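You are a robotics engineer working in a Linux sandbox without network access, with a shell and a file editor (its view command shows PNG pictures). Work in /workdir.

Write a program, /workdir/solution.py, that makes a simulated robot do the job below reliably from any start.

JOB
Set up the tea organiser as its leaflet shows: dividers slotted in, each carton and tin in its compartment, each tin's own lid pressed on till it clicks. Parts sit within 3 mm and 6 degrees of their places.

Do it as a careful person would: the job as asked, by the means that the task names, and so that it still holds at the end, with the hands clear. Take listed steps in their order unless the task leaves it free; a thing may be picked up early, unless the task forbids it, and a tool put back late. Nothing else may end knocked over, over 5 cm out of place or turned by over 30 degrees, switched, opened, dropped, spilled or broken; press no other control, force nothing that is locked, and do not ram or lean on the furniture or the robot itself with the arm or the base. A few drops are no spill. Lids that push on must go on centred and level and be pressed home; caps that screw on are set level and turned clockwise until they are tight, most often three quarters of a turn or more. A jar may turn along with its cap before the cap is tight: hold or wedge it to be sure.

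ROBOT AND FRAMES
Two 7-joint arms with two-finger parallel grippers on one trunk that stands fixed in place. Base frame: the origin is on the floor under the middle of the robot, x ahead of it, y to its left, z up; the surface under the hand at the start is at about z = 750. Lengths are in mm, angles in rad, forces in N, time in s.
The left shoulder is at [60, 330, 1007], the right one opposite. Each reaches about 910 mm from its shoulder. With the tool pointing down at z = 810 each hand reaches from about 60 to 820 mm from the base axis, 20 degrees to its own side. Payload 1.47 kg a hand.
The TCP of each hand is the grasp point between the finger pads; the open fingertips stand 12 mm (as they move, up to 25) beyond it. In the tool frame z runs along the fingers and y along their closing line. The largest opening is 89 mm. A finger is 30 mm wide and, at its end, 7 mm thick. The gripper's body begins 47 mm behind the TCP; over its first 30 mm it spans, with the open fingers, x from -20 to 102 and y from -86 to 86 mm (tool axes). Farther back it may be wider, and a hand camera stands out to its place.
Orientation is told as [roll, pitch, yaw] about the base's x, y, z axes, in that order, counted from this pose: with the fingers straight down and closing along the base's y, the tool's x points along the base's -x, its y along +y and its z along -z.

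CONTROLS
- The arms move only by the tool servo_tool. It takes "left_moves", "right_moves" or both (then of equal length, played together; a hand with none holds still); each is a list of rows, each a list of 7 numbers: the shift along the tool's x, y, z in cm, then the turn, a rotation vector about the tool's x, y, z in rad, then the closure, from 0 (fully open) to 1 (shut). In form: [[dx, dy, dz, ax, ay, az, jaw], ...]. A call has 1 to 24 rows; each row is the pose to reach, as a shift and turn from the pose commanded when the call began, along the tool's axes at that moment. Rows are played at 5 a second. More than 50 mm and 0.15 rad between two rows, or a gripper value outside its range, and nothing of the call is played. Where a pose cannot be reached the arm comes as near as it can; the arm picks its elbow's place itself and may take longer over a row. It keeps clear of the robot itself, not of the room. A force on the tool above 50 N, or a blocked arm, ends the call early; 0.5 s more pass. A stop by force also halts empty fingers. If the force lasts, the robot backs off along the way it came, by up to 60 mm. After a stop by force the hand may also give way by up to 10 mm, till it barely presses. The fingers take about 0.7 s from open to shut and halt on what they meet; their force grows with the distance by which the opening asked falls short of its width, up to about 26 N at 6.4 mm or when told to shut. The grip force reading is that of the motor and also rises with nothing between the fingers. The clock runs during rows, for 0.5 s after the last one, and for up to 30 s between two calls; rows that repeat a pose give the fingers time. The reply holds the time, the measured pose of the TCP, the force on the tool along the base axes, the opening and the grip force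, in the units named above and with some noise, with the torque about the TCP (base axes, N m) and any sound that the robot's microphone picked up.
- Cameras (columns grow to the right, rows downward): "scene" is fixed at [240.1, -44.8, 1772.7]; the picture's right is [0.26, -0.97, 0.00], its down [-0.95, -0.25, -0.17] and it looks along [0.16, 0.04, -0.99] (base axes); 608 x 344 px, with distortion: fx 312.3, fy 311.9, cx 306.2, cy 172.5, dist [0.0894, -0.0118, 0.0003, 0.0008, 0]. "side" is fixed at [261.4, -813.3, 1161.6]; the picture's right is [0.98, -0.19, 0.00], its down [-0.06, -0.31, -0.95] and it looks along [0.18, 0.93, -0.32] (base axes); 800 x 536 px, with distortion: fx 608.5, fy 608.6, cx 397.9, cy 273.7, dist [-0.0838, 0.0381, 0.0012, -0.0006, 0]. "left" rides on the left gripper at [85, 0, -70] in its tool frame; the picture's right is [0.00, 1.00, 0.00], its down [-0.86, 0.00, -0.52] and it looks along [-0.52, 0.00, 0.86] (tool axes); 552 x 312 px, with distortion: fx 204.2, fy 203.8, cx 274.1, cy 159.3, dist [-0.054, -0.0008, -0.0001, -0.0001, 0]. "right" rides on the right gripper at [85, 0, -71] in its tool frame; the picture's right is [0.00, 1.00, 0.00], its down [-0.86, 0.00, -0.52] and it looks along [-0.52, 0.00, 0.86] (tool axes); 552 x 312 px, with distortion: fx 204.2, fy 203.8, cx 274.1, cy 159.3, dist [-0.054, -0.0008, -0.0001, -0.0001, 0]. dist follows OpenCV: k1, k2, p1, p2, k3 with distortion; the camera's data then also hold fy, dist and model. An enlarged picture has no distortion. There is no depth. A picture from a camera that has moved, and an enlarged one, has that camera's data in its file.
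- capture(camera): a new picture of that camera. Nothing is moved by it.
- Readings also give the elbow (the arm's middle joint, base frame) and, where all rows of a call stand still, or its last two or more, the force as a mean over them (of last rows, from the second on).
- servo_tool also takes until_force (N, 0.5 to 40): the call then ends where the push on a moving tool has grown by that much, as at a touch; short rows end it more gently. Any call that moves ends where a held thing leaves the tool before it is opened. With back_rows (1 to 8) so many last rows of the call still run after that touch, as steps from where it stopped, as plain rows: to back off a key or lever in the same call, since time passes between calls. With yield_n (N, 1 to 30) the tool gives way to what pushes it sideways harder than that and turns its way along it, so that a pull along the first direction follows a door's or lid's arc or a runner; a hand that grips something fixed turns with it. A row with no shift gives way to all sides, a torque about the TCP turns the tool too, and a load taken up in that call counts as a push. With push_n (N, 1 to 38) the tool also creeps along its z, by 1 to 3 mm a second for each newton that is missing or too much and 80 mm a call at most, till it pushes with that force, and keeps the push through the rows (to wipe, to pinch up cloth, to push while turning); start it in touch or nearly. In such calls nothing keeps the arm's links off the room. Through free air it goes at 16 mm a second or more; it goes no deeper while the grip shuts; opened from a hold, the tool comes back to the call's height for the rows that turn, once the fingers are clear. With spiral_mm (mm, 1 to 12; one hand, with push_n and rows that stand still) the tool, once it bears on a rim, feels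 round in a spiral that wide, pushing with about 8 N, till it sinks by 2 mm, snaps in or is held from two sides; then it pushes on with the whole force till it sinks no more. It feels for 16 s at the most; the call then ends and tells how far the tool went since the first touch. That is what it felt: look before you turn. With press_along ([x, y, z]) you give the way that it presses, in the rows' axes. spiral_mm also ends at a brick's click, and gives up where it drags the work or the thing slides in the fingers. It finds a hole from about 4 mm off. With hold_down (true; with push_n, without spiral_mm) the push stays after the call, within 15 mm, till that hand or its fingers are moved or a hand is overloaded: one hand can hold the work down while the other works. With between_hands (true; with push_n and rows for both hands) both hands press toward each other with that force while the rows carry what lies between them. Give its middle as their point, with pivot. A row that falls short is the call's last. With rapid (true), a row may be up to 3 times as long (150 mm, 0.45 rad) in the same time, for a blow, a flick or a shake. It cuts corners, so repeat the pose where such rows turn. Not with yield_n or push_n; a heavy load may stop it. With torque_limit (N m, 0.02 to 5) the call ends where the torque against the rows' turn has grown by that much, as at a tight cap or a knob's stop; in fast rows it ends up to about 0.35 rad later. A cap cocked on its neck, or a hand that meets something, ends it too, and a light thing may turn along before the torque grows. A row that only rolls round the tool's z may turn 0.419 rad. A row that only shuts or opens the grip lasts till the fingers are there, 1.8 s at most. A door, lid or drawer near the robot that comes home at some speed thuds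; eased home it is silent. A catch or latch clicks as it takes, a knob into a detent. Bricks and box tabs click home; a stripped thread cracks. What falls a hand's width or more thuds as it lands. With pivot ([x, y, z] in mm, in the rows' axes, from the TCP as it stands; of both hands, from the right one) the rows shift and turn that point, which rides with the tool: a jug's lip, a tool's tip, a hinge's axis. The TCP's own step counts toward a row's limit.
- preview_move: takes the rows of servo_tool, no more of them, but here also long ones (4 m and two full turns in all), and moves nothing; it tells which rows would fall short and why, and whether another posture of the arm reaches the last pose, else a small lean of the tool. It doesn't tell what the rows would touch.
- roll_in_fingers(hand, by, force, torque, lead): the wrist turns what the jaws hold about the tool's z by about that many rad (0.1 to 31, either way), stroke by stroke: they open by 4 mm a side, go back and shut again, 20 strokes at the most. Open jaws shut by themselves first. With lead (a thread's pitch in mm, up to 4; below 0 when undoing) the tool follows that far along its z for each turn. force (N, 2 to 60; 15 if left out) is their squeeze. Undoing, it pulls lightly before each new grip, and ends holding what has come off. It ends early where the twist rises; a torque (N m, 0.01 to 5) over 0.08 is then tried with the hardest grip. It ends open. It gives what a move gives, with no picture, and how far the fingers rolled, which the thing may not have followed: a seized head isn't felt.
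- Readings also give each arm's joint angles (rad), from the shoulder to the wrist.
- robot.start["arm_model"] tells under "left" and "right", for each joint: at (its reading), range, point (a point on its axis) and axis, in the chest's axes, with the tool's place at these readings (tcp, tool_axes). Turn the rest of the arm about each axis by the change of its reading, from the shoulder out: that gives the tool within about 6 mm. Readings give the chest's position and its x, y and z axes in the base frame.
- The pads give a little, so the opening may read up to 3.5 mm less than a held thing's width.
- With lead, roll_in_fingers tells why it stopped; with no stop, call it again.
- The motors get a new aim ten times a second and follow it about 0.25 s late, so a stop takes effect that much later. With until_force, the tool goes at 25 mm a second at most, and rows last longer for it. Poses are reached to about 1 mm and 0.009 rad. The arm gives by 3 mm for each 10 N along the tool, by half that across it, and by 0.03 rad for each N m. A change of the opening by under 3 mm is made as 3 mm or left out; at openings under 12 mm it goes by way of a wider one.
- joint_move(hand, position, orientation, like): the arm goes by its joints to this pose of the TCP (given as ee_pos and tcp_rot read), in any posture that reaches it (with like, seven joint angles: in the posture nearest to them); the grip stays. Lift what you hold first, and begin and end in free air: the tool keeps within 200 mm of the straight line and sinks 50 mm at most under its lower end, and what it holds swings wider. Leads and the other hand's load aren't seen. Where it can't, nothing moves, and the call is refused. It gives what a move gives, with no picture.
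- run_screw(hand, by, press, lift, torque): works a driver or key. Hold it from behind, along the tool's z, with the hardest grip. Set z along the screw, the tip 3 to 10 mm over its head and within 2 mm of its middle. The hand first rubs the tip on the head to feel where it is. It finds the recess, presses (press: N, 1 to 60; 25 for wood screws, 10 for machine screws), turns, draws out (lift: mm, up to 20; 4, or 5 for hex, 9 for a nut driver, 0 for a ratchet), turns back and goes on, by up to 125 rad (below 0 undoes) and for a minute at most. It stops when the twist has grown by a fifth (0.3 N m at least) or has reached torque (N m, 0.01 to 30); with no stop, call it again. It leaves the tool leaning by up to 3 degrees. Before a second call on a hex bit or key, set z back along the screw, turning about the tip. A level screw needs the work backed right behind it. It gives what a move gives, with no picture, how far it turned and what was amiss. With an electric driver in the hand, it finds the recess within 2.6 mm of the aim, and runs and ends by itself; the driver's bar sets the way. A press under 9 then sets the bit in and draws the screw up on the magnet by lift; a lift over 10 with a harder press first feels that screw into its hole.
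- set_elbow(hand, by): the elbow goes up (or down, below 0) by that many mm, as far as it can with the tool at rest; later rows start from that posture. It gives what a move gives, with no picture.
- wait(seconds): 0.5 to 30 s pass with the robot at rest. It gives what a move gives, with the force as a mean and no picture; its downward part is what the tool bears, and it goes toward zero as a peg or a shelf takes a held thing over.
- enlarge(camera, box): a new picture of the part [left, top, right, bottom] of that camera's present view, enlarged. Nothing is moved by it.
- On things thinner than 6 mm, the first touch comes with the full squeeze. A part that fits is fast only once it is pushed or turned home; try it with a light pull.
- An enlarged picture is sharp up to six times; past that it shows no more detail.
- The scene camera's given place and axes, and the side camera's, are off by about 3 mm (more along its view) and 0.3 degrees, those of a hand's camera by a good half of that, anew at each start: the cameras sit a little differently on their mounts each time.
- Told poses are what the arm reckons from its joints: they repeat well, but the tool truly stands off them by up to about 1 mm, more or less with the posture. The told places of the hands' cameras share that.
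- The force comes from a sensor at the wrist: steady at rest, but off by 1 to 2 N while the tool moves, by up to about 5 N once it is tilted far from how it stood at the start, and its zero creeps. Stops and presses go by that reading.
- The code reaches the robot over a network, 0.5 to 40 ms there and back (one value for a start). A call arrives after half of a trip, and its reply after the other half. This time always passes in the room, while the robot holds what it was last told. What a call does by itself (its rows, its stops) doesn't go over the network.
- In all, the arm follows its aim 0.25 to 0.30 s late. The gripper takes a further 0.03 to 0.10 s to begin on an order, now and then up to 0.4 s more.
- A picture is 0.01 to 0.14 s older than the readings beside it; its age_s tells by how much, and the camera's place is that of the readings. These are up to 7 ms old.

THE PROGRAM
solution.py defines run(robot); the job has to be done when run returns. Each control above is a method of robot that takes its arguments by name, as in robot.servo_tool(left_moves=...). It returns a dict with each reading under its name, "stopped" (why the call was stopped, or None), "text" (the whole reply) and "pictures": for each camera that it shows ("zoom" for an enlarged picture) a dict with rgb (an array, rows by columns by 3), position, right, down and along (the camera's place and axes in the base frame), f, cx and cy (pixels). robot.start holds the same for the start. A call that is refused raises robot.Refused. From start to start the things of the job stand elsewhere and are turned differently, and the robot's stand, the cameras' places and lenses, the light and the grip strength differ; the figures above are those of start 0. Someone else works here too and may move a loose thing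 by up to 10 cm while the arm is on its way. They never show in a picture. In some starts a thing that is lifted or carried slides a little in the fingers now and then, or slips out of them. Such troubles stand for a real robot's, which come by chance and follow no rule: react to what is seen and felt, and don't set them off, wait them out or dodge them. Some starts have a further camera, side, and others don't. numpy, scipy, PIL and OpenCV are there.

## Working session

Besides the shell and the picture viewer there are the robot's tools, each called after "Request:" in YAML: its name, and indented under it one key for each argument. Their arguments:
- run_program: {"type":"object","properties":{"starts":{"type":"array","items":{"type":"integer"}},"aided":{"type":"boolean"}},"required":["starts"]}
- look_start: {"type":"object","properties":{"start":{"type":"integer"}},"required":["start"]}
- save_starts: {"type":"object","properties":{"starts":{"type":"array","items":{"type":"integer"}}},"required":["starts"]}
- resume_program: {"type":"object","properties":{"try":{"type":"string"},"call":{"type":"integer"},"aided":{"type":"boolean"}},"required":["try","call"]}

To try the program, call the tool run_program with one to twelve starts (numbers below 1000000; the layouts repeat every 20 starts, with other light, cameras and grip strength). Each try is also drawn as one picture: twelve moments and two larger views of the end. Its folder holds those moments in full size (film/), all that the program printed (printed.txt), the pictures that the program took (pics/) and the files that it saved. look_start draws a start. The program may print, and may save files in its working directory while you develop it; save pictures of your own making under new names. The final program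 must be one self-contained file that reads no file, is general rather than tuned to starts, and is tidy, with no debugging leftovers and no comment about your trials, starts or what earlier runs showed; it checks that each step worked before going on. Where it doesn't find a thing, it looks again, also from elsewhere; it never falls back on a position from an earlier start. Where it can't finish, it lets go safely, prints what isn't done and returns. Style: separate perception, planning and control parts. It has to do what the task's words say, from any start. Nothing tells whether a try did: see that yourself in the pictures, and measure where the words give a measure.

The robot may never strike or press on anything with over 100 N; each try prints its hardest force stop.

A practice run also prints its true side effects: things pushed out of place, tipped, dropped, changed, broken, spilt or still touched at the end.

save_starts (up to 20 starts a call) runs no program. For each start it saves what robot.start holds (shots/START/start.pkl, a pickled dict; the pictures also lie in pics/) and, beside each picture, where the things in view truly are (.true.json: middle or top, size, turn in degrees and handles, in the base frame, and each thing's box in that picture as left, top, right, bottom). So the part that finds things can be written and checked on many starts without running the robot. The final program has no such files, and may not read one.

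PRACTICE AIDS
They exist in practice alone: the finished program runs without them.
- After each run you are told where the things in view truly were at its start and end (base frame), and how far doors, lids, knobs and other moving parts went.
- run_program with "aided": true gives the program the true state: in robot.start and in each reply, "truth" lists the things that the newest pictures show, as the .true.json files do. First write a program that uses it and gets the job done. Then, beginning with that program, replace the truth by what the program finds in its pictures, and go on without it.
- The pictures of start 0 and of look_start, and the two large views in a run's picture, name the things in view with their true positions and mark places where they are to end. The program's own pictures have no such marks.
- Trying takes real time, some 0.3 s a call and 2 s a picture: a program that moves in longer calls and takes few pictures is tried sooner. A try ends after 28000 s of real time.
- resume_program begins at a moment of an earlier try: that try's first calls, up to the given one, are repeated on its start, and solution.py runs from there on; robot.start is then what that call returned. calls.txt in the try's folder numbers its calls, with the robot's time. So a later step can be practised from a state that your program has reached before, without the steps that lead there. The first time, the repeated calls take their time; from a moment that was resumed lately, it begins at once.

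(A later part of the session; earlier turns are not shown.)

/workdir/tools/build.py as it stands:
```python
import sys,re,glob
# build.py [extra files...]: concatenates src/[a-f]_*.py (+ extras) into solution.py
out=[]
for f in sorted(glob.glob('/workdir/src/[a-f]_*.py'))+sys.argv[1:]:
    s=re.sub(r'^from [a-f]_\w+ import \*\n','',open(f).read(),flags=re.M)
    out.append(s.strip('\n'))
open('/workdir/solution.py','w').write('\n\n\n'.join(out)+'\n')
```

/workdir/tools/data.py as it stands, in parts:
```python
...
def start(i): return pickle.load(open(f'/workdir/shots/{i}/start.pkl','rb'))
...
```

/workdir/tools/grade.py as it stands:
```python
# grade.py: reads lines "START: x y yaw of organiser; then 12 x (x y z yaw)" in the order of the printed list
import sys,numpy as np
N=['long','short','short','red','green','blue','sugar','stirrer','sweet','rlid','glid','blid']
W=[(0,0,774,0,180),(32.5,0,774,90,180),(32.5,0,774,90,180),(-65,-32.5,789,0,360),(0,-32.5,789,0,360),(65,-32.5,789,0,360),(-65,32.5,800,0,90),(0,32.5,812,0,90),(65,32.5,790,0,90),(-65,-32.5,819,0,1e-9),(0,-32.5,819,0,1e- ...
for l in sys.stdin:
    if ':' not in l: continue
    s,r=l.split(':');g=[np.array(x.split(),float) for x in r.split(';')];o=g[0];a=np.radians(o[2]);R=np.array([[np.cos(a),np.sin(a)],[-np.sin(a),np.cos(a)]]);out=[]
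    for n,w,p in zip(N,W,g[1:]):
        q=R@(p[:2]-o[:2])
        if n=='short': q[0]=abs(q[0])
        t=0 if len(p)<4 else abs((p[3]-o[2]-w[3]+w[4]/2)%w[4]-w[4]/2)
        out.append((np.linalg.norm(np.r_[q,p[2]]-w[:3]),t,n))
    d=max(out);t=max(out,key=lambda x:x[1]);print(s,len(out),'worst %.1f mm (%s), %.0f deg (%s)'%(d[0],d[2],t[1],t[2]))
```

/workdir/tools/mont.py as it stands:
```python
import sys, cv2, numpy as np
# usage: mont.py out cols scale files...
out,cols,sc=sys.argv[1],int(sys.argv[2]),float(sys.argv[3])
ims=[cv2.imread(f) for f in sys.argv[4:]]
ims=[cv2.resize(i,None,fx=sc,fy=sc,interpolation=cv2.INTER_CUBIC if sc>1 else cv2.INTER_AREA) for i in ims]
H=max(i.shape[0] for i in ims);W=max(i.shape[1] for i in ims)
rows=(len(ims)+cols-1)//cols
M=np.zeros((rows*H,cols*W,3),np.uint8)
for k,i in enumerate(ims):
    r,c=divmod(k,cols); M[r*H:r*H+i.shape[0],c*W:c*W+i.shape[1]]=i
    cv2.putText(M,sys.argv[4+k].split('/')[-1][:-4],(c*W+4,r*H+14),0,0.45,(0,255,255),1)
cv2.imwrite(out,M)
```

```bash
cd /workdir && rm -f /tmp/press_queue.json && python3 tools/build.py && cmp solution.py /tmp/solution_final_v22.py && echo same && python3 tools/grade.py <<'E'
153: 448 -8 94; 448 -8 774 -86; 446 24 774 4; 451 -41 774 4; 486 -70 789 94; 480 -5 789 94; 475 59 789 95; 421 -75 800 -176; 416 -11 812 -86; 411 54 790 5; 486 -70 819; 480 -5 819; 475 59 821
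154: 554 50 -90; 554 50 774 -90; 554 17 774 0; 555 82 774 0; 522 114 789 -92; 522 49 789 -89; 521 -14 789 -90; 587 115 800 91; 587 48 812 -179; 587 -15 790 -90; 522 114 821; 522 49 819; 521 -14 819
155: 445 10 -94; 445 10 774 -94; 444 -23 774 -4; 448 43 774 -4; 417 78 789 -94; 413 13 789 -93; 409 -53 789 -94; 482 73 800 87; 479 6 812 -4; 473 -58 790 -94; 417 78 819; 413 13 819; 409 -53 819
156: 455 -57 -85; 455 -57 774 -85; 457 -89 774 -175; 453 -24 774 -175; 417 6 789 -85; 422 -60 789 -86; 427 -123 789 -85; 481 11 800 -175; 488 -55 812 4; 492 -119 790 -175; 417 6 819; 422 -60 819; 427 -123 819
157: 502 -65 -89; 502 -65 774 -89; 503 -98 774 -179; 502 -33 774 1; 470 -1 789 -89; 469 -67 789 -90; 470 -131 789 -89; 533 0 800 -179; 535 -66 812 1; 536 -130 790 90; 470 -1 819; 469 -67 819; 470 -131 819
E
```

```text
same
153 12 worst 2.2 mm (blid), 1 deg (blue)
154 12 worst 2.3 mm (rlid), 2 deg (red)
155 12 worst 2.3 mm (stirrer), 1 deg (green)
156 12 worst 2.0 mm (blue), 1 deg (green)
157 12 worst 1.7 mm (rlid), 1 deg (green)
```

Request:
run_program:
  starts: [159,160,161,162,163,164]

```text
start 159: the program ran to its end; ended at 1081 s after 625 calls; force stops 0; side effects: none; picture: runs/117_start159/film.png
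truly, at the start (base frame, mm): tea organiser middle [566.0, -97.0, 771.0], turned -91.0 degrees; long divider middle [430.0, -141.0, 772.0], turned -81.0 degrees; short divider middle [361.0, -152.0, 772.0], turned -81.0 degrees; short divider middle [395.0, -147.0, 772.0], turned -81.0 degrees; red tea tin middle [515.0, -300.0, 783.0], turned -85.0 degrees; green tea tin middle [434.0, -319.0, 783.0], turned 169.0 degrees; blue tea tin middle [599.0, -282.0, 783.0], turned -109.0 degrees; sugar carton middle [427.0, 12.0, 794.0], turned 78.0 degrees; stirrer carton middle [473.0, 99.0, 806.0], turned 176.0 degrees; sweetener carton middle [356.0, 94.0, 784.0], turned -65.0 degrees; red tin lid middle [697.0, -13.0, 755.0], turned 17.0 degrees; green tin lid middle [684.0, -267.0, 755.0], turned 151.0 degrees; blue tin lid middle [693.0, -139.0, 755.0], turned -52.0 degrees; medium paper cup middle [553.0, 215.0, 789.0], turned -70.0 degrees; large paper cup middle [393.0, 240.0, 796.0], turned -43.0 degrees; small paper cup middle [660.0, 190.0, 780.0], turned 98.0 degrees
truly, at the end (base frame, mm): tea organiser middle [566.0, -97.0, 771.0], turned -91.0 degrees; long divider middle [566.0, -97.0, 774.0], turned -91.0 degrees; short divider middle [566.0, -129.0, 774.0], turned 179.0 degrees; short divider middle [566.0, -64.0, 774.0], turned -1.0 degrees; red tea tin middle [535.0, -31.0, 789.0], turned -93.0 degrees; green tea tin middle [534.0, -97.0, 789.0], turned -90.0 degrees; blue tea tin middle [534.0, -161.0, 789.0], turned -91.0 degrees; sugar carton middle [600.0, -33.0, 800.0], turned 90.0 degrees; stirrer carton middle [600.0, -99.0, 812.0], turned 180.0 degrees; sweetener carton middle [599.0, -163.0, 790.0], turned -91.0 degrees; red tin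 lid middle [535.0, -31.0, 819.0], turned 151.0 degrees; green tin lid middle [534.0, -97.0, 819.0], turned 173.0 degrees; blue tin lid middle [534.0, -161.0, 819.0], turned -153.0 degrees; large paper cup middle [393.0, 495.0, 783.0], turned 47.0 degrees; small paper cup middle [388.0, 360.0, 780.0], turned -43.0 degrees; large paper cup middle [393.0, 240.0, 796.0], turned -43.0 degrees

start 160: the program ran to its end; ended at 725 s after 484 calls; force stops 0; side effects: none; picture: runs/117_start160/film.png
truly, at the start (base frame, mm): tea organiser middle [472.0, -23.0, 771.0], turned -98.0 degrees; long divider middle [348.0, -39.0, 772.0], turned -89.0 degrees; short divider middle [278.0, -40.0, 772.0], turned -89.0 degrees; short divider middle [313.0, -39.0, 772.0], turned -89.0 degrees; red tea tin middle [396.0, -194.0, 783.0], turned -86.0 degrees; green tea tin middle [315.0, -190.0, 783.0], turned -168.0 degrees; blue tea tin middle [541.0, -197.0, 783.0], turned -113.0 degrees; sugar carton middle [502.0, 164.0, 794.0], turned -9.0 degrees; stirrer carton middle [625.0, 188.0, 806.0], turned 51.0 degrees; sweetener carton middle [382.0, 199.0, 784.0], turned 140.0 degrees; red tin lid middle [647.0, 96.0, 755.0], turned 58.0 degrees; green tin lid middle [636.0, -85.0, 755.0], turned -6.0 degrees; blue tin lid middle [650.0, -4.0, 755.0], turned 99.0 degrees; large paper cup middle [343.0, 340.0, 796.0], turned -43.0 degrees; medium paper cup middle [503.0, 315.0, 789.0], turned -70.0 degrees; medium paper cup middle [463.0, 410.0, 789.0], turned -43.0 degrees
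truly, at the end (base frame, mm): tea organiser middle [473.0, -22.0, 771.0], turned -98.0 degrees; long divider middle [473.0, -22.0, 774.0], turned -98.0 degrees; short divider middle [468.0, -54.0, 774.0], turned 172.0 degrees; short divider middle [477.0, 10.0, 774.0], turned -8.0 degrees; red tea tin middle [450.0, 47.0, 789.0], turned -98.0 degrees; green tea tin middle [441.0, -17.0, 789.0], turned -97.0 degrees; blue tea tin middle [432.0, -82.0, 789.0], turned -98.0 degrees; sugar carton middle [515.0, 37.0, 800.0], turned -8.0 degrees; stirrer carton middle [505.0, -27.0, 812.0], turned -7.0 degrees; sweetener carton middle [497.0, -91.0, 790.0], turned 82.0 degrees; red tin lid middle [450.0, 47.0, 819.0], turned 44.0 degrees; green tin lid middle [441.0, -17.0, 819.0], turned 8.0 degrees; blue tin lid middle [432.0, -82.0, 819.0], turned 107.0 degrees; small paper cup middle [338.0, 460.0, 780.0], turned -43.0 degrees; large paper cup middle [343.0, 340.0, 796.0], turned -43.0 degrees; medium paper cup middle [463.0, 410.0, 789.0], turned -43.0 degrees
truly, parts that move: pizza box right front ear turns from 90 (shut) to 0 (open) degrees: -0 at the start, -0 to -0 on the way, -0 at the end

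start 161: the program ran to its end; ended at 716 s after 466 calls; force stops 0; side effects: none; picture: runs/117_start161/film.png
truly, at the start (base frame, mm): tea organiser middle [541.0, -5.0, 771.0], turned -91.0 degrees; long divider middle [421.0, -1.0, 772.0], turned -95.0 degrees; short divider middle [351.0, 5.0, 772.0], turned -95.0 degrees; short divider middle [386.0, 2.0, 772.0], turned -95.0 degrees; red tea tin middle [464.0, -177.0, 783.0], turned -50.0 degrees; green tea tin middle [375.0, -176.0, 783.0], turned 131.0 degrees; blue tea tin middle [567.0, -198.0, 783.0], turned -113.0 degrees; sugar carton middle [521.0, 168.0, 794.0], turned 111.0 degrees; stirrer carton middle [714.0, 187.0, 806.0], turned 94.0 degrees; sweetener carton middle [427.0, 225.0, 784.0], turned -127.0 degrees; red tin lid middle [694.0, -50.0, 755.0], turned -104.0 degrees; green tin lid middle [666.0, -161.0, 755.0], turned -109.0 degrees; blue tin lid middle [685.0, 46.0, 755.0], turned -8.0 degrees; large paper cup middle [393.0, 340.0, 796.0], turned -43.0 degrees; divider stand middle [386.0, 2.0, 757.0], turned -95.0 degrees; medium paper cup middle [553.0, 315.0, 789.0], turned -70.0 degrees
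truly, at the end (base frame, mm): tea organiser middle [542.0, -5.0, 771.0], turned -91.0 degrees; long divider middle [542.0, -5.0, 774.0], turned -91.0 degrees; short divider middle [542.0, -38.0, 774.0], turned 179.0 degrees; short divider middle [542.0, 27.0, 774.0], turned 179.0 degrees; red tea tin middle [511.0, 61.0, 789.0], turned -91.0 degrees; green tea tin middle [509.0, -6.0, 789.0], turned -90.0 degrees; blue tea tin middle [508.0, -70.0, 789.0], turned -91.0 degrees; sugar carton middle [575.0, 60.0, 800.0], turned 89.0 degrees; stirrer carton middle [575.0, -6.0, 812.0], turned -1.0 degrees; sweetener carton middle [573.0, -72.0, 790.0], turned 179.0 degrees; red tin lid middle [511.0, 61.0, 819.0], turned -62.0 degrees; green tin lid middle [509.0, -6.0, 819.0], turned -87.0 degrees; blue tin lid middle [508.0, -70.0, 819.0], turned -137.0 degrees; small paper cup middle [388.0, 460.0, 780.0], turned -43.0 degrees; large paper cup middle [393.0, 340.0, 796.0], turned -43.0 degrees; large paper cup middle [393.0, 595.0, 783.0], turned 47.0 degrees

start 162: the program ran to its end; ended at 726 s after 474 calls; force stops 0; side effects: none; picture: runs/117_start162/film.png
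truly, at the start (base frame, mm): tea organiser middle [526.0, 31.0, 771.0], turned -96.0 degrees; long divider middle [410.0, 5.0, 772.0], turned -92.0 degrees; short divider middle [340.0, 7.0, 772.0], turned -92.0 degrees; short divider middle [375.0, 6.0, 772.0], turned -92.0 degrees; red tea tin middle [480.0, -159.0, 783.0], turned 94.0 degrees; green tea tin middle [369.0, -147.0, 783.0], turned -56.0 degrees; blue tea tin middle [638.0, -185.0, 783.0], turned -25.0 degrees; sugar carton middle [702.0, 191.0, 794.0], turned -129.0 degrees; stirrer carton middle [622.0, 204.0, 806.0], turned 85.0 degrees; sweetener carton middle [390.0, 187.0, 784.0], turned 144.0 degrees; red tin lid middle [694.0, -41.0, 755.0], turned -60.0 degrees; green tin lid middle [410.0, -247.0, 755.0], turned -6.0 degrees; blue tin lid middle [679.0, 80.0, 755.0], turned -143.0 degrees; large paper cup middle [393.0, 340.0, 796.0], turned -43.0 degrees; medium paper cup middle [553.0, 315.0, 789.0], turned -70.0 degrees; medium paper cup middle [513.0, 410.0, 789.0], turned -43.0 degrees
truly, at the end (base frame, mm): tea organiser middle [528.0, 31.0, 771.0], turned -96.0 degrees; long divider middle [528.0, 31.0, 774.0], turned -96.0 degrees; short divider middle [525.0, -1.0, 774.0], turned -6.0 degrees; short divider middle [531.0, 63.0, 774.0], turned -6.0 degrees; red tea tin middle [503.0, 98.0, 789.0], turned -96.0 degrees; green tea tin middle [496.0, 36.0, 789.0], turned -96.0 degrees; blue tea tin middle [489.0, -30.0, 789.0], turned -97.0 degrees; sugar carton middle [568.0, 92.0, 800.0], turned 173.0 degrees; stirrer carton middle [560.0, 26.0, 812.0], turned 84.0 degrees; sweetener carton middle [552.0, -38.0, 790.0], turned 173.0 degrees; red tin lid middle [503.0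, 98.0, 819.0], turned -6.0 degrees; green tin lid middle [496.0, 36.0, 819.0], turned 19.0 degrees; blue tin lid middle [489.0, -30.0, 819.0], turned -157.0 degrees; small paper cup middle [388.0, 460.0, 780.0], turned -43.0 degrees; large paper cup middle [393.0, 340.0, 796.0], turned -43.0 degrees; large paper cup middle [393.0, 595.0, 783.0], turned 47.0 degrees

start 163: the program ran to its end; ended at 762 s after 481 calls; force stops 0; side effects: none; picture: runs/117_start163/film.png
truly, at the start (base frame, mm): tea organiser middle [451.0, 6.0, 771.0], turned -89.0 degrees; long divider middle [333.0, 0.0, 772.0], turned -86.0 degrees; short divider middle [263.0, -5.0, 772.0], turned -86.0 degrees; short divider middle [298.0, -3.0, 772.0], turned -86.0 degrees; red tea tin middle [360.0, -234.0, 783.0], turned -143.0 degrees; green tea tin middle [262.0, -174.0, 783.0], turned -96.0 degrees; blue tea tin middle [456.0, -212.0, 783.0], turned 134.0 degrees; sugar carton middle [459.0, 225.0, 794.0], turned -96.0 degrees; stirrer carton middle [586.0, 187.0, 806.0], turned -79.0 degrees; sweetener carton middle [310.0, 191.0, 784.0], turned 6.0 degrees; red tin lid middle [546.0, -263.0, 755.0], turned 92.0 degrees; green tin lid middle [607.0, -115.0, 755.0], turned -42.0 degrees; blue tin lid middle [599.0, 101.0, 755.0], turned 156.0 degrees; large paper cup middle [293.0, 340.0, 796.0], turned -43.0 degrees; medium paper cup middle [453.0, 315.0, 789.0], turned -70.0 degrees; medium paper cup middle [413.0, 410.0, 789.0], turned -43.0 degrees
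truly, at the end (base frame, mm): tea organiser middle [451.0, 7.0, 771.0], turned -89.0 degrees; long divider middle [451.0, 7.0, 774.0], turned -89.0 degrees; short divider middle [452.0, -26.0, 774.0], turned -179.0 degrees; short divider middle [451.0, 39.0, 774.0], turned 1.0 degrees; red tea tin middle [418.0, 73.0, 789.0], turned -90.0 degrees; green tea tin middle [419.0, 7.0, 789.0], turned -89.0 degrees; blue tea tin middle [419.0, -58.0, 789.0], turned -89.0 degrees; sugar carton middle [483.0, 72.0, 800.0], turned -89.0 degrees; stirrer carton middle [484.0, 6.0, 812.0], turned -89.0 degrees; sweetener carton middle [484.0, -58.0, 790.0], turned 1.0 degrees; red tin lid middle [418.0, 73.0, 819.0], turned 130.0 degrees; green tin lid middle [419.0, 7.0, 819.0], turned -19.0 degrees; blue tin lid middle [419.0, -58.0, 819.0], turned 134.0 degrees; medium paper cup middle [413.0, 410.0, 789.0], turned -43.0 degrees; small paper cup middle [288.0, 460.0, 780.0], turned -43.0 degrees; large paper cup middle [293.0, 340.0, 796.0], turned -43.0 degrees

start 164: the program ran to its end; ended at 752 s after 482 calls; force stops 0; side effects: none; picture: runs/117_start164/film.png
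truly, at the start (base frame, mm): tea organiser middle [503.0, -50.0, 771.0], turned -90.0 degrees; long divider middle [367.0, -78.0, 772.0], turned -97.0 degrees; short divider middle [298.0, -69.0, 772.0], turned -97.0 degrees; short divider middle [332.0, -74.0, 772.0], turned -97.0 degrees; red tea tin middle [443.0, -235.0, 783.0], turned -85.0 degrees; green tea tin middle [367.0, -257.0, 783.0], turned 167.0 degrees; blue tea tin middle [558.0, -207.0, 783.0], turned -10.0 degrees; sugar carton middle [334.0, 86.0, 794.0], turned -142.0 degrees; stirrer carton middle [529.0, 141.0, 806.0], turned 87.0 degrees; sweetener carton middle [325.0, 179.0, 784.0], turned -127.0 degrees; red tin lid middle [609.0, 122.0, 755.0], turned 167.0 degrees; green tin lid middle [597.0, -296.0, 755.0], turned -38.0 degrees; blue tin lid middle [431.0, 149.0, 755.0], turned -167.0 degrees; pizza square middle [595.0, -406.0, 769.0], turned -86.0 degrees; large paper cup middle [343.0, 290.0, 796.0], turned -43.0 degrees; pizza square middle [675.0, -406.0, 769.0], turned -95.0 degrees
truly, at the end (base frame, mm): tea organiser middle [503.0, -50.0, 771.0], turned -90.0 degrees; long divider middle [503.0, -49.0, 774.0], turned -90.0 degrees; short divider middle [503.0, -82.0, 774.0], turned 180.0 degrees; short divider middle [504.0, -17.0, 774.0], turned -180.0 degrees; red tea tin middle [472.0, 15.0, 789.0], turned -90.0 degrees; green tea tin middle [472.0, -50.0, 789.0], turned -89.0 degrees; blue tea tin middle [471.0, -115.0, 789.0], turned -91.0 degrees; sugar carton middle [536.0, 14.0, 800.0], turned -90.0 degrees; stirrer carton middle [537.0, -51.0, 812.0], turned 90.0 degrees; sweetener carton middle [535.0, -115.0, 790.0], turned -179.0 degrees; red tin lid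 middle [472.0, 15.0, 819.0], turned 152.0 degrees; green tin lid middle [472.0, -50.0, 819.0], turned -9.0 degrees; blue tin lid middle [471.0, -115.0, 819.0], turned 170.0 degrees; small paper cup middle [338.0, 410.0, 780.0], turned -43.0 degrees; large paper cup middle [343.0, 545.0, 783.0], turned 46.0 degrees; large paper cup middle [343.0, 290.0, 796.0], turned -43.0 degrees
```

```bash
cd /workdir && python3 tools/grade.py <<'E'
159: 566 -97 -91; 566 -97 774 -91; 566 -129 774 179; 566 -64 774 -1; 535 -31 789 -93; 534 -97 789 -90; 534 -161 789 -91; 600 -33 800 90; 600 -99 812 180; 599 -163 790 -91; 535 -31 819; 534 -97 819; 534 -161 819
160: 473 -22 -98; 473 -22 774 -98; 468 -54 774 172; 477 10 774 -8; 450 47 789 -98; 441 -17 789 -97; 432 -82 789 -98; 515 37 800 -8; 505 -27 812 -7; 497 -91 790 82; 450 47 819; 441 -17 819; 432 -82 819
161: 542 -5 -91; 542 -5 774 -91; 542 -38 774 179; 542 27 774 179; 511 61 789 -91; 509 -6 789 -90; 508 -70 789 -91; 575 60 800 89; 575 -6 812 -1; 573 -72 790 179; 511 61 819; 509 -6 819; 508 -70 819
162: 528 31 -96; 528 31 774 -96; 525 -1 774 -6; 531 63 774 -6; 503 98 789 -96; 496 36 789 -96; 489 -30 789 -97; 568 92 800 173; 560 26 812 84; 552 -38 790 173; 503 98 819; 496 36 819; 489 -30 819
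163: 451 7 -89; 451 7 774 -89; 452 -26 774 -179; 451 39 774 1; 418 73 789 -90; 419 7 789 -89; 419 -58 789 -89; 483 72 800 -89; 484 6 812 -89; 484 -58 790 1; 418 73 819; 419 7 819; 419 -58 819
164: 503 -50 -90; 503 -49 774 -90; 503 -82 774 180; 504 -17 774 -180; 472 15 789 -90; 472 -50 789 -89; 471 -115 789 -91; 536 14 800 -90; 537 -51 812 90; 535 -115 790 -179; 472 15 819; 472 -50 819; 471 -115 819
E
wc -c runs/105_start15*/printed.txt runs/117*/printed.txt; for d in runs/105_start15[3-7] runs/117*; do echo $d $(grep -c joint_move $d/calls.txt) $(wc -l < $d/calls.txt); done
```

```text
159 12 worst 2.1 mm (stirrer), 2 deg (red)
160 12 worst 1.1 mm (sugar), 1 deg (green)
161 12 worst 1.6 mm (green), 1 deg (green)
162 12 worst 1.8 mm (sweet), 1 deg (blue)
163 12 worst 1.7 mm (red), 1 deg (red)
164 12 worst 1.8 mm (stirrer), 1 deg (green)
 0 runs/105_start153/printed.txt
 0 runs/105_start154/printed.txt
 0 runs/105_start155/printed.txt
 0 runs/105_start156/printed.txt
 0 runs/105_start157/printed.txt
96 runs/105_start158/printed.txt
 0 runs/117_start159/printed.txt
 0 runs/117_start160/printed.txt
 0 runs/117_start161/printed.txt
 0 runs/117_start162/printed.txt
 0 runs/117_start163/printed.txt
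 0 runs/117_start164/printed.txt
96 total
runs/105_start153 58 458
runs/105_start154 91 617
runs/105_start155 83 561
runs/105_start156 60 475
runs/105_start157 53 455
runs/117_start159 92 625
runs/117_start160 63 484
runs/117_start161 59 466
runs/117_start162 60 473
runs/117_start163 61 481
runs/117_start164 58 482
```

View /workdir/runs/117_start159/film.png

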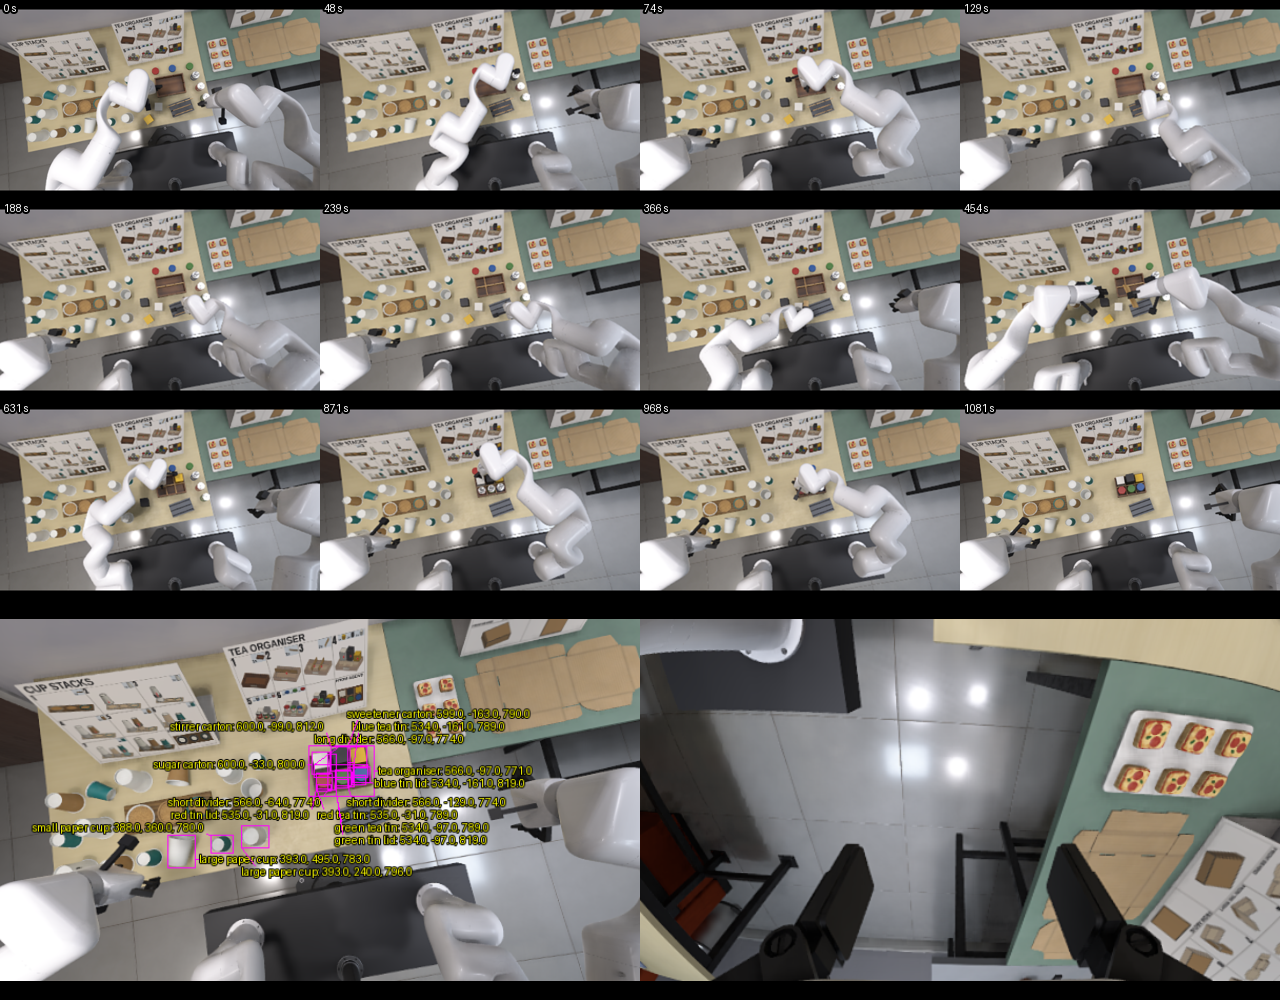

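```bash
cd /workdir && cat > /tmp/recov.py <<'E'
import sys,glob,os,re
for d in sys.argv[1:]:
    C=[l.split() for l in open(d+'/calls.txt')]
    pics=sorted(glob.glob(d+'/pics/*.png'));pics=[p for p in pics if not os.path.basename(p).startswith('000')]
    shots=[i for i,c in enumerate(C) if c[3] in('enlarge','capture')]
    s=''.join(c[3][0] for c in C)
    out=[]
    for m in re.finditer('(js?e){3}',s):
        k=[j for j in shots if m.start()<=j<m.end()]
        out.append((C[m.start()][0],C[m.start()][1],s[max(0,m.start()-9):m.start()],os.path.basename(pics[shots.index(k[1])])[:3] if len(pics)==len(shots) else '?'))
    print(d,len(pics),len(shots));print('  ',*out)
E
python3 /tmp/recov.py runs/105_start15[3-7] runs/117_start1*
```

```text
runs/105_start153 149 149
   ('50', '111.0', 'sesjsesjs', '067') ('99', '176.8', 'wsssssees', '123') ('183', '286.0', 'wsssssees', '214') ('264', '396.7', 'esssssees', '301') ('272', '413.6', 'sjejejesj', '311') ('301', '467.9', 'esssssees', '342') ('360', '568.1', 'ssssseess', '405') ('450', '722.5', 'ssssseess', '499')
runs/105_start154 186 186
   ('50', '107.5', 'sesjsesjs', '067') ('225', '326.1', 'essssssss', '259') ('312', '455.4', 'ejesjsesj', '353') ('353', '524.0', 'ssessssss', '395') ('386', '583.4', 'ssssseesj', '431') ('415', '626.4', 'ssssseess', '461') ('495', '761.0', 'sesssssss', '545') ('544', '877.1', 'sjjssssss', '596') ('578', '940.4', 'ssssssees', '631')
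runs/105_start155 176 176
   ('50', '108.7', 'sesjsesjs', '067') ('103', '175.4', 'wsssssees', '127') ('168', '263.0', 'sswwwssss', '198') ('212', '332.8', 'wsssssees', '246') ('288', '438.9', 'esssssees', '327') ('299', '461.0', 'jejejeesj', '340') ('343', '532.8', 'essssssss', '385') ('373', '591.6', 'esssssees', '418') ('405', '639.8', 'esssssees', '450') ('431', '688.9', 'ssessssss', '478') ('553', '929.9', 'ssssseess', '609')
runs/105_start156 154 154
   ('50', '108.3', 'sesjsesjs', '067') ('96', '169.9', 'wsssssees', '120') ('185', '281.0', 'wsssssees', '217') ('264', '390.8', 'esssssees', '302') ('297', '449.6', 'eesssssee', '338') ('348', '525.0', 'esssssees', '392') ('445', '680.5', 'ssssssees', '493') ('468', '713.5', 'ssssssees', '517')
runs/105_start157 151 151
   ('49', '105.8', 'jsesjsess', '064') ('96', '167.8', 'wsssssees', '119') ('191', '282.8', 'wsssssees', '222') ('278', '413.8', 'jejesjsej', '317') ('357', '537.9', 'esssssees', '400') ('447', '682.4', 'ssssseess', '495')
runs/117_start159 177 177
   ('49', '101.6', 'jsesjsess', '065') ('173', '261.4', 'sswwwssss', '203') ('202', '322.3', 'wssjjssss', '235') ('237', '404.1', 'sssjjssss', '274') ('275', '491.2', 'sjjssssss', '315') ('318', '556.7', 'wsssssees', '360') ('409', '695.0', 'sejesjses', '456') ('453', '764.3', 'ssessssss', '501') ('459', '784.8', 'sssjejeje', '508') ('579', '996.6', 'eejessess', '632') ('617', '1067.7', 'ssssseess', '672')
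runs/117_start160 162 162
   ('50', '102.6', 'sesjsesjs', '067') ('98', '165.7', 'wsssssees', '122') ('195', '284.3', 'wsssssees', '228') ('211', '311.0', 'jjsessess', '245') ('284', '414.5', 'esssssees', '323') ('319', '473.1', 'sesssssee', '361') ('346', '512.8', 'sesssssee', '389') ('377', '556.2', 'esssssees', '422') ('476', '712.0', 'ssssseess', '526')
runs/117_start161 151 151
   ('51', '102.0', 'sesjsesjs', '069') ('275', '404.5', 'jejesjsej', '317') ('328', '489.0', 'eesssssee', '373')
runs/117_start162 151 151
   ('51', '105.9', 'sesjsesjs', '068') ('190', '279.9', 'ssssseess', '224') ('270', '395.3', 'esssssees', '309') ('278', '411.0', 'sjejejesj', '319') ('308', '458.3', 'sesssssee', '350') ('336', '504.1', 'eesssssee', '380') ('465', '713.9', 'ssssseess', '517')
runs/117_start163 156 156
   ('50', '106.2', 'sesjsesjs', '068') ('97', '168.7', 'wsssssees', '122') ('191', '295.3', 'wsssssees', '225') ('274', '412.1', 'esssssees', '314') ('282', '428.0', 'sjejejesj', '324') ('312', '477.0', 'esssssees', '356') ('339', '526.0', 'eesssssee', '384') ('366', '572.6', 'esssssees', '412') ('473', '749.5', 'ssssseess', '525')
runs/117_start164 159 159
   ('50', '101.8', 'jsesjsess', '067') ('98', '165.7', 'wsssssees', '122') ('192', '283.1', 'wsssssees', '224') ('280', '418.4', 'jejesjsej', '320') ('309', '468.6', 'eesssssee', '350') ('336', '513.9', 'esssssees', '380') ('366', '560.9', 'esssssees', '411')
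```

```bash
cd /workdir && f(){ ls runs/$1/pics/$2_*.png; }; python3 tools/mont.py /tmp/m.png 3 0.8 $(for n in 259 395 545 596; do f 105_start154 $n; done) $(for n in 198 385 478; do f 105_start155 $n; done) $(for n in 203 235 274 315 501; do f 117_start159 $n; done) $(f 117_start160 245)
```

```text
(no output)
```

View /tmp/m.png

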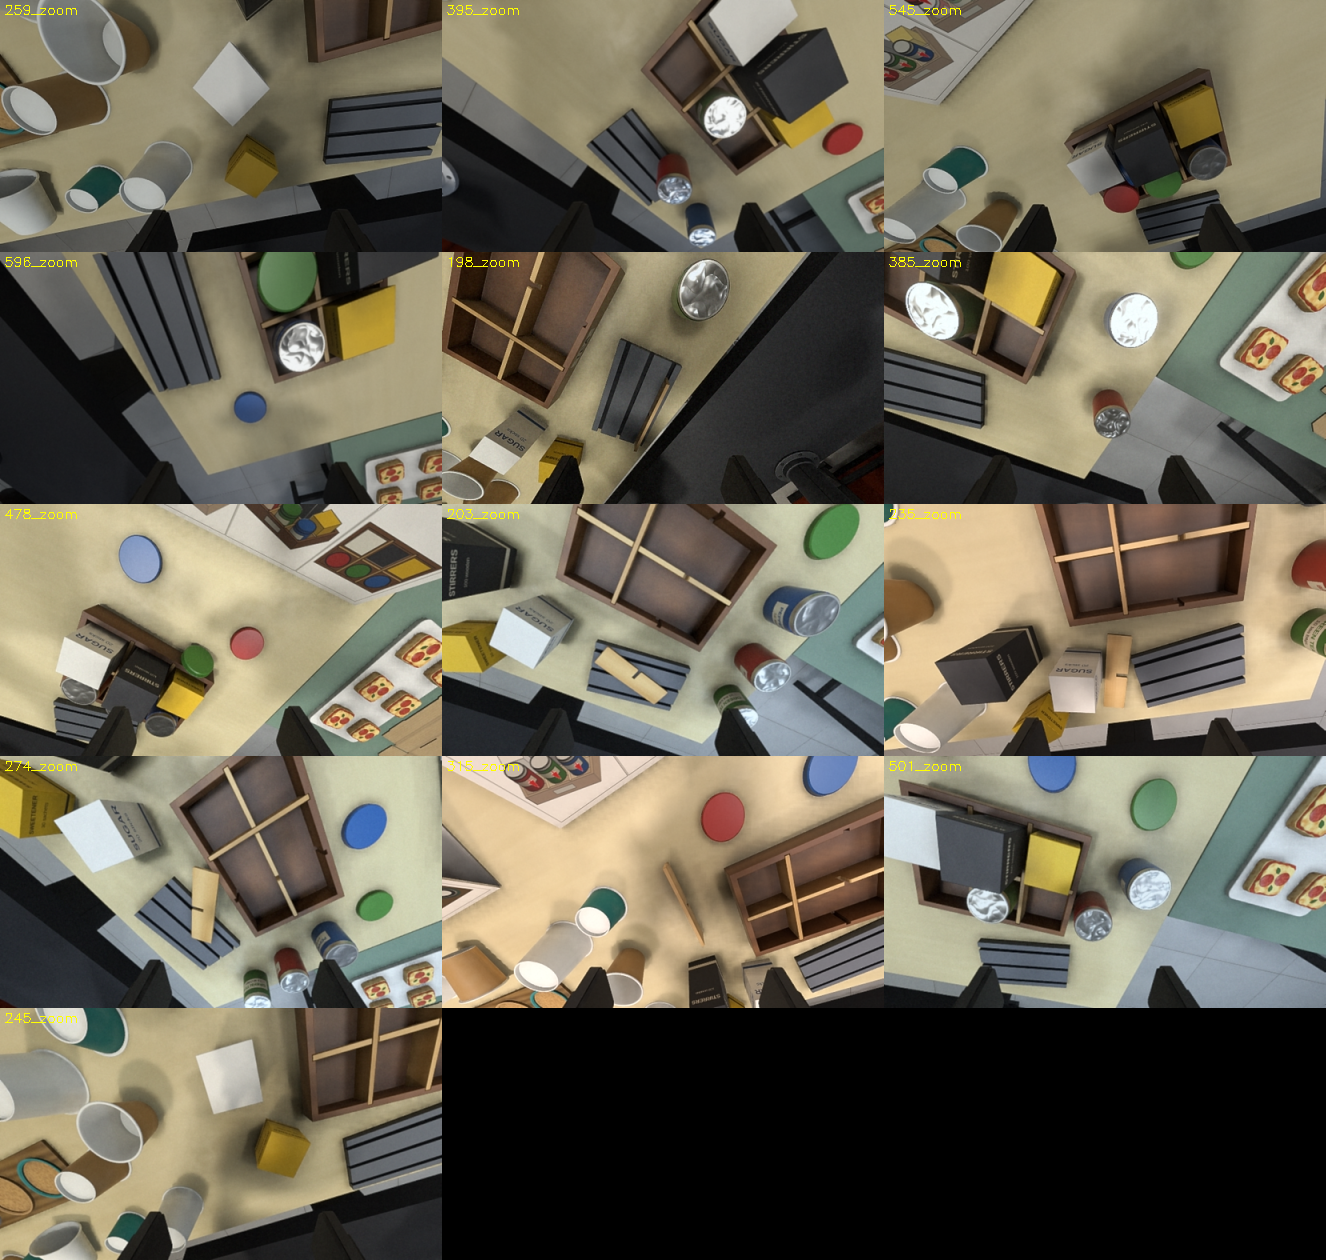

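Request:
run_program:
  starts: [165,166,167,168,169,170]

```text
start 165: the program ran to its end; ended at 755 s after 485 calls; force stops 0; side effects: none; picture: runs/118_start165/film.png
truly, at the start (base frame, mm): tea organiser middle [438.0, 8.0, 771.0], turned -83.0 degrees; long divider middle [320.0, -71.0, 772.0], turned -90.0 degrees; short divider middle [250.0, -72.0, 772.0], turned -90.0 degrees; short divider middle [285.0, -71.0, 772.0], turned -90.0 degrees; red tea tin middle [393.0, -162.0, 783.0], turned -34.0 degrees; green tea tin middle [261.0, -205.0, 783.0], turned -130.0 degrees; blue tea tin middle [494.0, -212.0, 783.0], turned -25.0 degrees; sugar carton middle [512.0, 201.0, 794.0], turned -80.0 degrees; stirrer carton middle [587.0, 105.0, 806.0], turned 39.0 degrees; sweetener carton middle [329.0, 211.0, 784.0], turned 38.0 degrees; red tin lid middle [611.0, -88.0, 755.0], turned -65.0 degrees; green tin lid middle [604.0, -210.0, 755.0], turned -14.0 degrees; blue tin lid middle [587.0, 6.0, 755.0], turned 2.0 degrees; medium paper cup middle [453.0, 315.0, 789.0], turned -70.0 degrees; small paper cup middle [560.0, 290.0, 780.0], turned 98.0 degrees; large paper cup middle [533.0, 390.0, 796.0], turned 98.0 degrees
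truly, at the end (base frame, mm): tea organiser middle [438.0, 10.0, 771.0], turned -83.0 degrees; long divider middle [438.0, 10.0, 774.0], turned -83.0 degrees; short divider middle [442.0, -23.0, 774.0], turned -174.0 degrees; short divider middle [434.0, 42.0, 774.0], turned -173.0 degrees; red tea tin middle [397.0, 71.0, 789.0], turned -84.0 degrees; green tea tin middle [407.0, 6.0, 789.0], turned -84.0 degrees; blue tea tin middle [413.0, -59.0, 789.0], turned -83.0 degrees; sugar carton middle [462.0, 78.0, 800.0], turned -84.0 degrees; stirrer carton middle [471.0, 12.0, 812.0], turned 6.0 degrees; sweetener carton middle [477.0, -51.0, 790.0], turned 7.0 degrees; red tin lid middle [397.0, 71.0, 819.0], turned -37.0 degrees; green tin lid middle [407.0, 6.0, 819.0], turned 16.0 degrees; blue tin lid middle [413.0, -59.0, 819.0], turned -14.0 degrees; medium paper cup middle [413.0, 410.0, 789.0], turned -43.0 degrees; small paper cup middle [288.0, 460.0, 780.0], turned -43.0 degrees; large paper cup middle [293.0, 340.0, 796.0], turned -43.0 degrees

start 166: the program ran to its end; ended at 735 s after 465 calls; force stops 0; side effects: none; picture: runs/118_start166/film.png
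truly, at the start (base frame, mm): tea organiser middle [518.0, -39.0, 771.0], turned -90.0 degrees; long divider middle [368.0, -3.0, 772.0], turned -76.0 degrees; short divider middle [301.0, -20.0, 772.0], turned -76.0 degrees; short divider middle [335.0, -12.0, 772.0], turned -76.0 degrees; red tea tin middle [406.0, -203.0, 783.0], turned -61.0 degrees; green tea tin middle [302.0, -221.0, 783.0], turned -90.0 degrees; blue tea tin middle [524.0, -234.0, 783.0], turned -178.0 degrees; sugar carton middle [451.0, 147.0, 794.0], turned -56.0 degrees; stirrer carton middle [650.0, -81.0, 806.0], turned 123.0 degrees; sweetener carton middle [362.0, 151.0, 784.0], turned 171.0 degrees; red tin lid middle [654.0, 41.0, 755.0], turned 97.0 degrees; green tin lid middle [607.0, -230.0, 755.0], turned 83.0 degrees; blue tin lid middle [559.0, 122.0, 755.0], turned -155.0 degrees; large paper cup middle [343.0, 290.0, 796.0], turned -43.0 degrees; medium paper cup middle [503.0, 265.0, 789.0], turned -70.0 degrees; small paper cup middle [610.0, 240.0, 780.0], turned 98.0 degrees
truly, at the end (base frame, mm): tea organiser middle [519.0, -38.0, 771.0], turned -90.0 degrees; long divider middle [519.0, -38.0, 774.0], turned -90.0 degrees; short divider middle [519.0, -70.0, 774.0], turned -180.0 degrees; short divider middle [519.0, -6.0, 774.0], turned 0.0 degrees; red tea tin middle [488.0, 28.0, 789.0], turned -90.0 degrees; green tea tin middle [488.0, -38.0, 789.0], turned -90.0 degrees; blue tea tin middle [487.0, -102.0, 789.0], turned -90.0 degrees; sugar carton middle [552.0, 26.0, 800.0], turned -90.0 degrees; stirrer carton middle [551.0, -37.0, 812.0], turned 90.0 degrees; sweetener carton middle [553.0, -103.0, 790.0], turned 180.0 degrees; red tin lid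 middle [488.0, 28.0, 819.0], turned 90.0 degrees; green tin lid middle [488.0, -38.0, 819.0], turned 106.0 degrees; blue tin lid middle [487.0, -102.0, 819.0], turned 169.0 degrees; small paper cup middle [338.0, 410.0, 780.0], turned -43.0 degrees; large paper cup middle [343.0, 545.0, 783.0], turned 47.0 degrees; large paper cup middle [343.0, 290.0, 796.0], turned -43.0 degrees

start 167: the program ran to its end; ended at 729 s after 466 calls; force stops 0; side effects: none; picture: runs/118_start167/film.png
truly, at the start (base frame, mm): tea organiser middle [536.0, -36.0, 771.0], turned -98.0 degrees; long divider middle [414.0, 21.0, 772.0], turned -93.0 degrees; short divider middle [344.0, 25.0, 772.0], turned -93.0 degrees; short divider middle [379.0, 23.0, 772.0], turned -93.0 degrees; red tea tin middle [459.0, -199.0, 783.0], turned -9.0 degrees; green tea tin middle [373.0, -177.0, 783.0], turned -72.0 degrees; blue tea tin middle [697.0, -250.0, 783.0], turned 23.0 degrees; sugar carton middle [695.0, 130.0, 794.0], turned 142.0 degrees; stirrer carton middle [613.0, 123.0, 806.0], turned -92.0 degrees; sweetener carton middle [377.0, 231.0, 784.0], turned 61.0 degrees; red tin lid middle [511.0, 139.0, 755.0], turned -141.0 degrees; green tin lid middle [706.0, -83.0, 755.0], turned -82.0 degrees; blue tin lid middle [679.0, -5.0, 755.0], turned -89.0 degrees; large paper cup middle [393.0, 340.0, 796.0], turned -43.0 degrees; divider stand middle [379.0, 23.0, 757.0], turned -93.0 degrees; medium paper cup middle [553.0, 315.0, 789.0], turned -70.0 degrees
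truly, at the end (base frame, mm): tea organiser middle [535.0, -36.0, 771.0], turned -98.0 degrees; long divider middle [535.0, -36.0, 774.0], turned -98.0 degrees; short divider middle [531.0, -69.0, 774.0], turned -8.0 degrees; short divider middle [541.0, -4.0, 774.0], turned -8.0 degrees; red tea tin middle [512.0, 34.0, 789.0], turned -102.0 degrees; green tea tin middle [503.0, -30.0, 789.0], turned -98.0 degrees; blue tea tin middle [495.0, -96.0, 789.0], turned -98.0 degrees; sugar carton middle [576.0, 22.0, 800.0], turned 171.0 degrees; stirrer carton middle [567.0, -42.0, 812.0], turned -98.0 degrees; sweetener carton middle [559.0, -106.0, 790.0], turned 81.0 degrees; red tin lid middle [512.0, 34.0, 819.0], turned -156.0 degrees; green tin lid middle [503.0, -30.0, 819.0], turned -73.0 degrees; blue tin lid middle [495.0, -96.0, 821.0], turned 135.0 degrees; small paper cup middle [388.0, 460.0, 780.0], turned -43.0 degrees; large paper cup middle [393.0, 340.0, 796.0], turned -43.0 degrees; large paper cup middle [393.0, 595.0, 783.0], turned 47.0 degrees

start 168: the program ran to its end; ended at 836 s after 516 calls; force stops 0; side effects: none; picture: runs/118_start168/film.png
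truly, at the start (base frame, mm): tea organiser middle [448.0, 51.0, 771.0], turned -89.0 degrees; long divider middle [329.0, 63.0, 772.0], turned -87.0 degrees; short divider middle [259.0, 60.0, 772.0], turned -87.0 degrees; short divider middle [294.0, 61.0, 772.0], turned -87.0 degrees; red tea tin middle [666.0, -169.0, 783.0], turned -76.0 degrees; green tea tin middle [325.0, -89.0, 783.0], turned -174.0 degrees; blue tea tin middle [455.0, -115.0, 783.0], turned -17.0 degrees; sugar carton middle [439.0, 215.0, 794.0], turned -91.0 degrees; stirrer carton middle [330.0, 232.0, 806.0], turned -144.0 degrees; sweetener carton middle [241.0, 268.0, 784.0], turned -3.0 degrees; red tin lid middle [576.0, 215.0, 755.0], turned -13.0 degrees; green tin lid middle [573.0, -122.0, 755.0], turned 61.0 degrees; blue tin lid middle [594.0, 10.0, 755.0], turned 171.0 degrees; pizza square middle [545.0, -306.0, 769.0], turned -86.0 degrees; large paper cup middle [293.0, 390.0, 796.0], turned -43.0 degrees; medium paper cup middle [453.0, 365.0, 789.0], turned -70.0 degrees
truly, at the end (base frame, mm): tea organiser middle [448.0, 51.0, 771.0], turned -89.0 degrees; long divider middle [448.0, 51.0, 774.0], turned -90.0 degrees; short divider middle [448.0, 18.0, 774.0], turned 1.0 degrees; short divider middle [448.0, 84.0, 774.0], turned 1.0 degrees; red tea tin middle [414.0, 116.0, 789.0], turned -91.0 degrees; green tea tin middle [414.0, 50.0, 789.0], turned -87.0 degrees; blue tea tin middle [416.0, -14.0, 789.0], turned -89.0 degrees; sugar carton middle [479.0, 115.0, 800.0], turned -89.0 degrees; stirrer carton middle [481.0, 50.0, 812.0], turned -179.0 degrees; sweetener carton middle [481.0, -13.0, 790.0], turned 1.0 degrees; red tin lid middle [414.0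, 116.0, 819.0], turned -26.0 degrees; green tin lid middle [414.0, 50.0, 819.0], turned 86.0 degrees; blue tin lid middle [416.0, -14.0, 819.0], turned 141.0 degrees; large paper cup middle [293.0, 390.0, 796.0], turned -43.0 degrees; medium paper cup middle [413.0, 460.0, 789.0], turned -43.0 degrees; small paper cup middle [288.0, 510.0, 780.0], turned -43.0 degrees
truly, parts that move: pizza box right front ear turns from 90 (shut) to 0 (open) degrees: -0 at the start, -0 to -0 on the way, -0 at the end

start 169: the program ran to its end; ended at 708 s after 459 calls; force stops 0; side effects: none; picture: runs/118_start169/film.png
truly, at the start (base frame, mm): tea organiser middle [453.0, -50.0, 771.0], turned -90.0 degrees; long divider middle [326.0, -33.0, 772.0], turned -81.0 degrees; short divider middle [257.0, -44.0, 772.0], turned -81.0 degrees; short divider middle [292.0, -39.0, 772.0], turned -81.0 degrees; red tea tin middle [374.0, -227.0, 783.0], turned -176.0 degrees; green tea tin middle [283.0, -243.0, 783.0], turned 164.0 degrees; blue tea tin middle [466.0, -216.0, 783.0], turned -145.0 degrees; sugar carton middle [464.0, 158.0, 794.0], turned 28.0 degrees; stirrer carton middle [305.0, 120.0, 806.0], turned -156.0 degrees; sweetener carton middle [613.0, 136.0, 784.0], turned 135.0 degrees; red tin lid middle [580.0, -86.0, 755.0], turned -60.0 degrees; green tin lid middle [573.0, -302.0, 755.0], turned -84.0 degrees; blue tin lid middle [599.0, -186.0, 755.0], turned 16.0 degrees; pizza square middle [545.0, -406.0, 769.0], turned -86.0 degrees; medium paper cup middle [453.0, 265.0, 789.0], turned -70.0 degrees; small paper cup middle [560.0, 240.0, 780.0], turned 98.0 degrees
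truly, at the end (base frame, mm): tea organiser middle [454.0, -49.0, 771.0], turned -90.0 degrees; long divider middle [454.0, -49.0, 774.0], turned -90.0 degrees; short divider middle [454.0, -82.0, 774.0], turned 180.0 degrees; short divider middle [454.0, -17.0, 774.0], turned 180.0 degrees; red tea tin middle [422.0, 16.0, 789.0], turned -92.0 degrees; green tea tin middle [422.0, -49.0, 789.0], turned -91.0 degrees; blue tea tin middle [420.0, -114.0, 789.0], turned -90.0 degrees; sugar carton middle [486.0, 15.0, 800.0], turned 0.0 degrees; stirrer carton middle [487.0, -50.0, 812.0], turned 180.0 degrees; sweetener carton middle [486.0, -115.0, 790.0], turned 90.0 degrees; red tin lid middle [422.0, 16.0, 819.0], turned -75.0 degrees; green tin lid middle [422.0, -49.0, 819.0], turned -46.0 degrees; blue tin lid middle [420.0, -114.0, 819.0], turned 32.0 degrees; small paper cup middle [288.0, 410.0, 780.0], turned -43.0 degrees; medium paper cup middle [413.0, 360.0, 789.0], turned -43.0 degrees; large paper cup middle [293.0, 545.0, 783.0], turned 47.0 degrees

start 170: the program ran to its end; ended at 706 s after 454 calls; force stops 0; side effects: none; picture: runs/118_start170/film.png
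truly, at the start (base frame, mm): tea organiser middle [503.0, 50.0, 771.0], turned -90.0 degrees; long divider middle [381.0, 78.0, 772.0], turned -99.0 degrees; short divider middle [312.0, 89.0, 772.0], turned -99.0 degrees; short divider middle [347.0, 84.0, 772.0], turned -99.0 degrees; red tea tin middle [406.0, -118.0, 783.0], turned 38.0 degrees; green tea tin middle [541.0, -114.0, 783.0], turned -104.0 degrees; blue tea tin middle [531.0, -202.0, 783.0], turned 140.0 degrees; sugar carton middle [645.0, 257.0, 794.0], turned 103.0 degrees; stirrer carton middle [545.0, 235.0, 806.0], turned -66.0 degrees; sweetener carton middle [329.0, 227.0, 784.0], turned -179.0 degrees; red tin lid middle [637.0, 140.0, 755.0], turned -92.0 degrees; green tin lid middle [668.0, -169.0, 755.0], turned -110.0 degrees; blue tin lid middle [630.0, 58.0, 755.0], turned 71.0 degrees; large paper cup middle [343.0, 390.0, 796.0], turned -43.0 degrees; divider stand middle [347.0, 84.0, 757.0], turned -99.0 degrees; medium paper cup middle [503.0, 365.0, 789.0], turned -70.0 degrees
truly, at the end (base frame, mm): tea organiser middle [503.0, 50.0, 771.0], turned -90.0 degrees; long divider middle [503.0, 50.0, 774.0], turned -90.0 degrees; short divider middle [503.0, 18.0, 774.0], turned 180.0 degrees; short divider middle [503.0, 83.0, 774.0], turned 0.0 degrees; red tea tin middle [470.0, 116.0, 789.0], turned -90.0 degrees; green tea tin middle [471.0, 51.0, 789.0], turned -90.0 degrees; blue tea tin middle [470.0, -14.0, 789.0], turned -91.0 degrees; sugar carton middle [535.0, 114.0, 800.0], turned 90.0 degrees; stirrer carton middle [535.0, 49.0, 812.0], turned -90.0 degrees; sweetener carton middle [534.0, -15.0, 790.0], turned 180.0 degrees; red tin lid middle [470.0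, 116.0, 819.0], turned -100.0 degrees; green tin lid middle [471.0, 51.0, 819.0], turned -87.0 degrees; blue tin lid middle [470.0, -14.0, 819.0], turned 71.0 degrees; large paper cup middle [343.0, 390.0, 796.0], turned -43.0 degrees; small paper cup middle [338.0, 510.0, 780.0], turned -43.0 degrees; medium paper cup middle [463.0, 460.0, 789.0], turned -43.0 degrees
truly, parts that move: pizza box right front ear turns from 90 (shut) to 0 (open) degrees: -0 at the start, -0 to -0 on the way, -0 at the end
```

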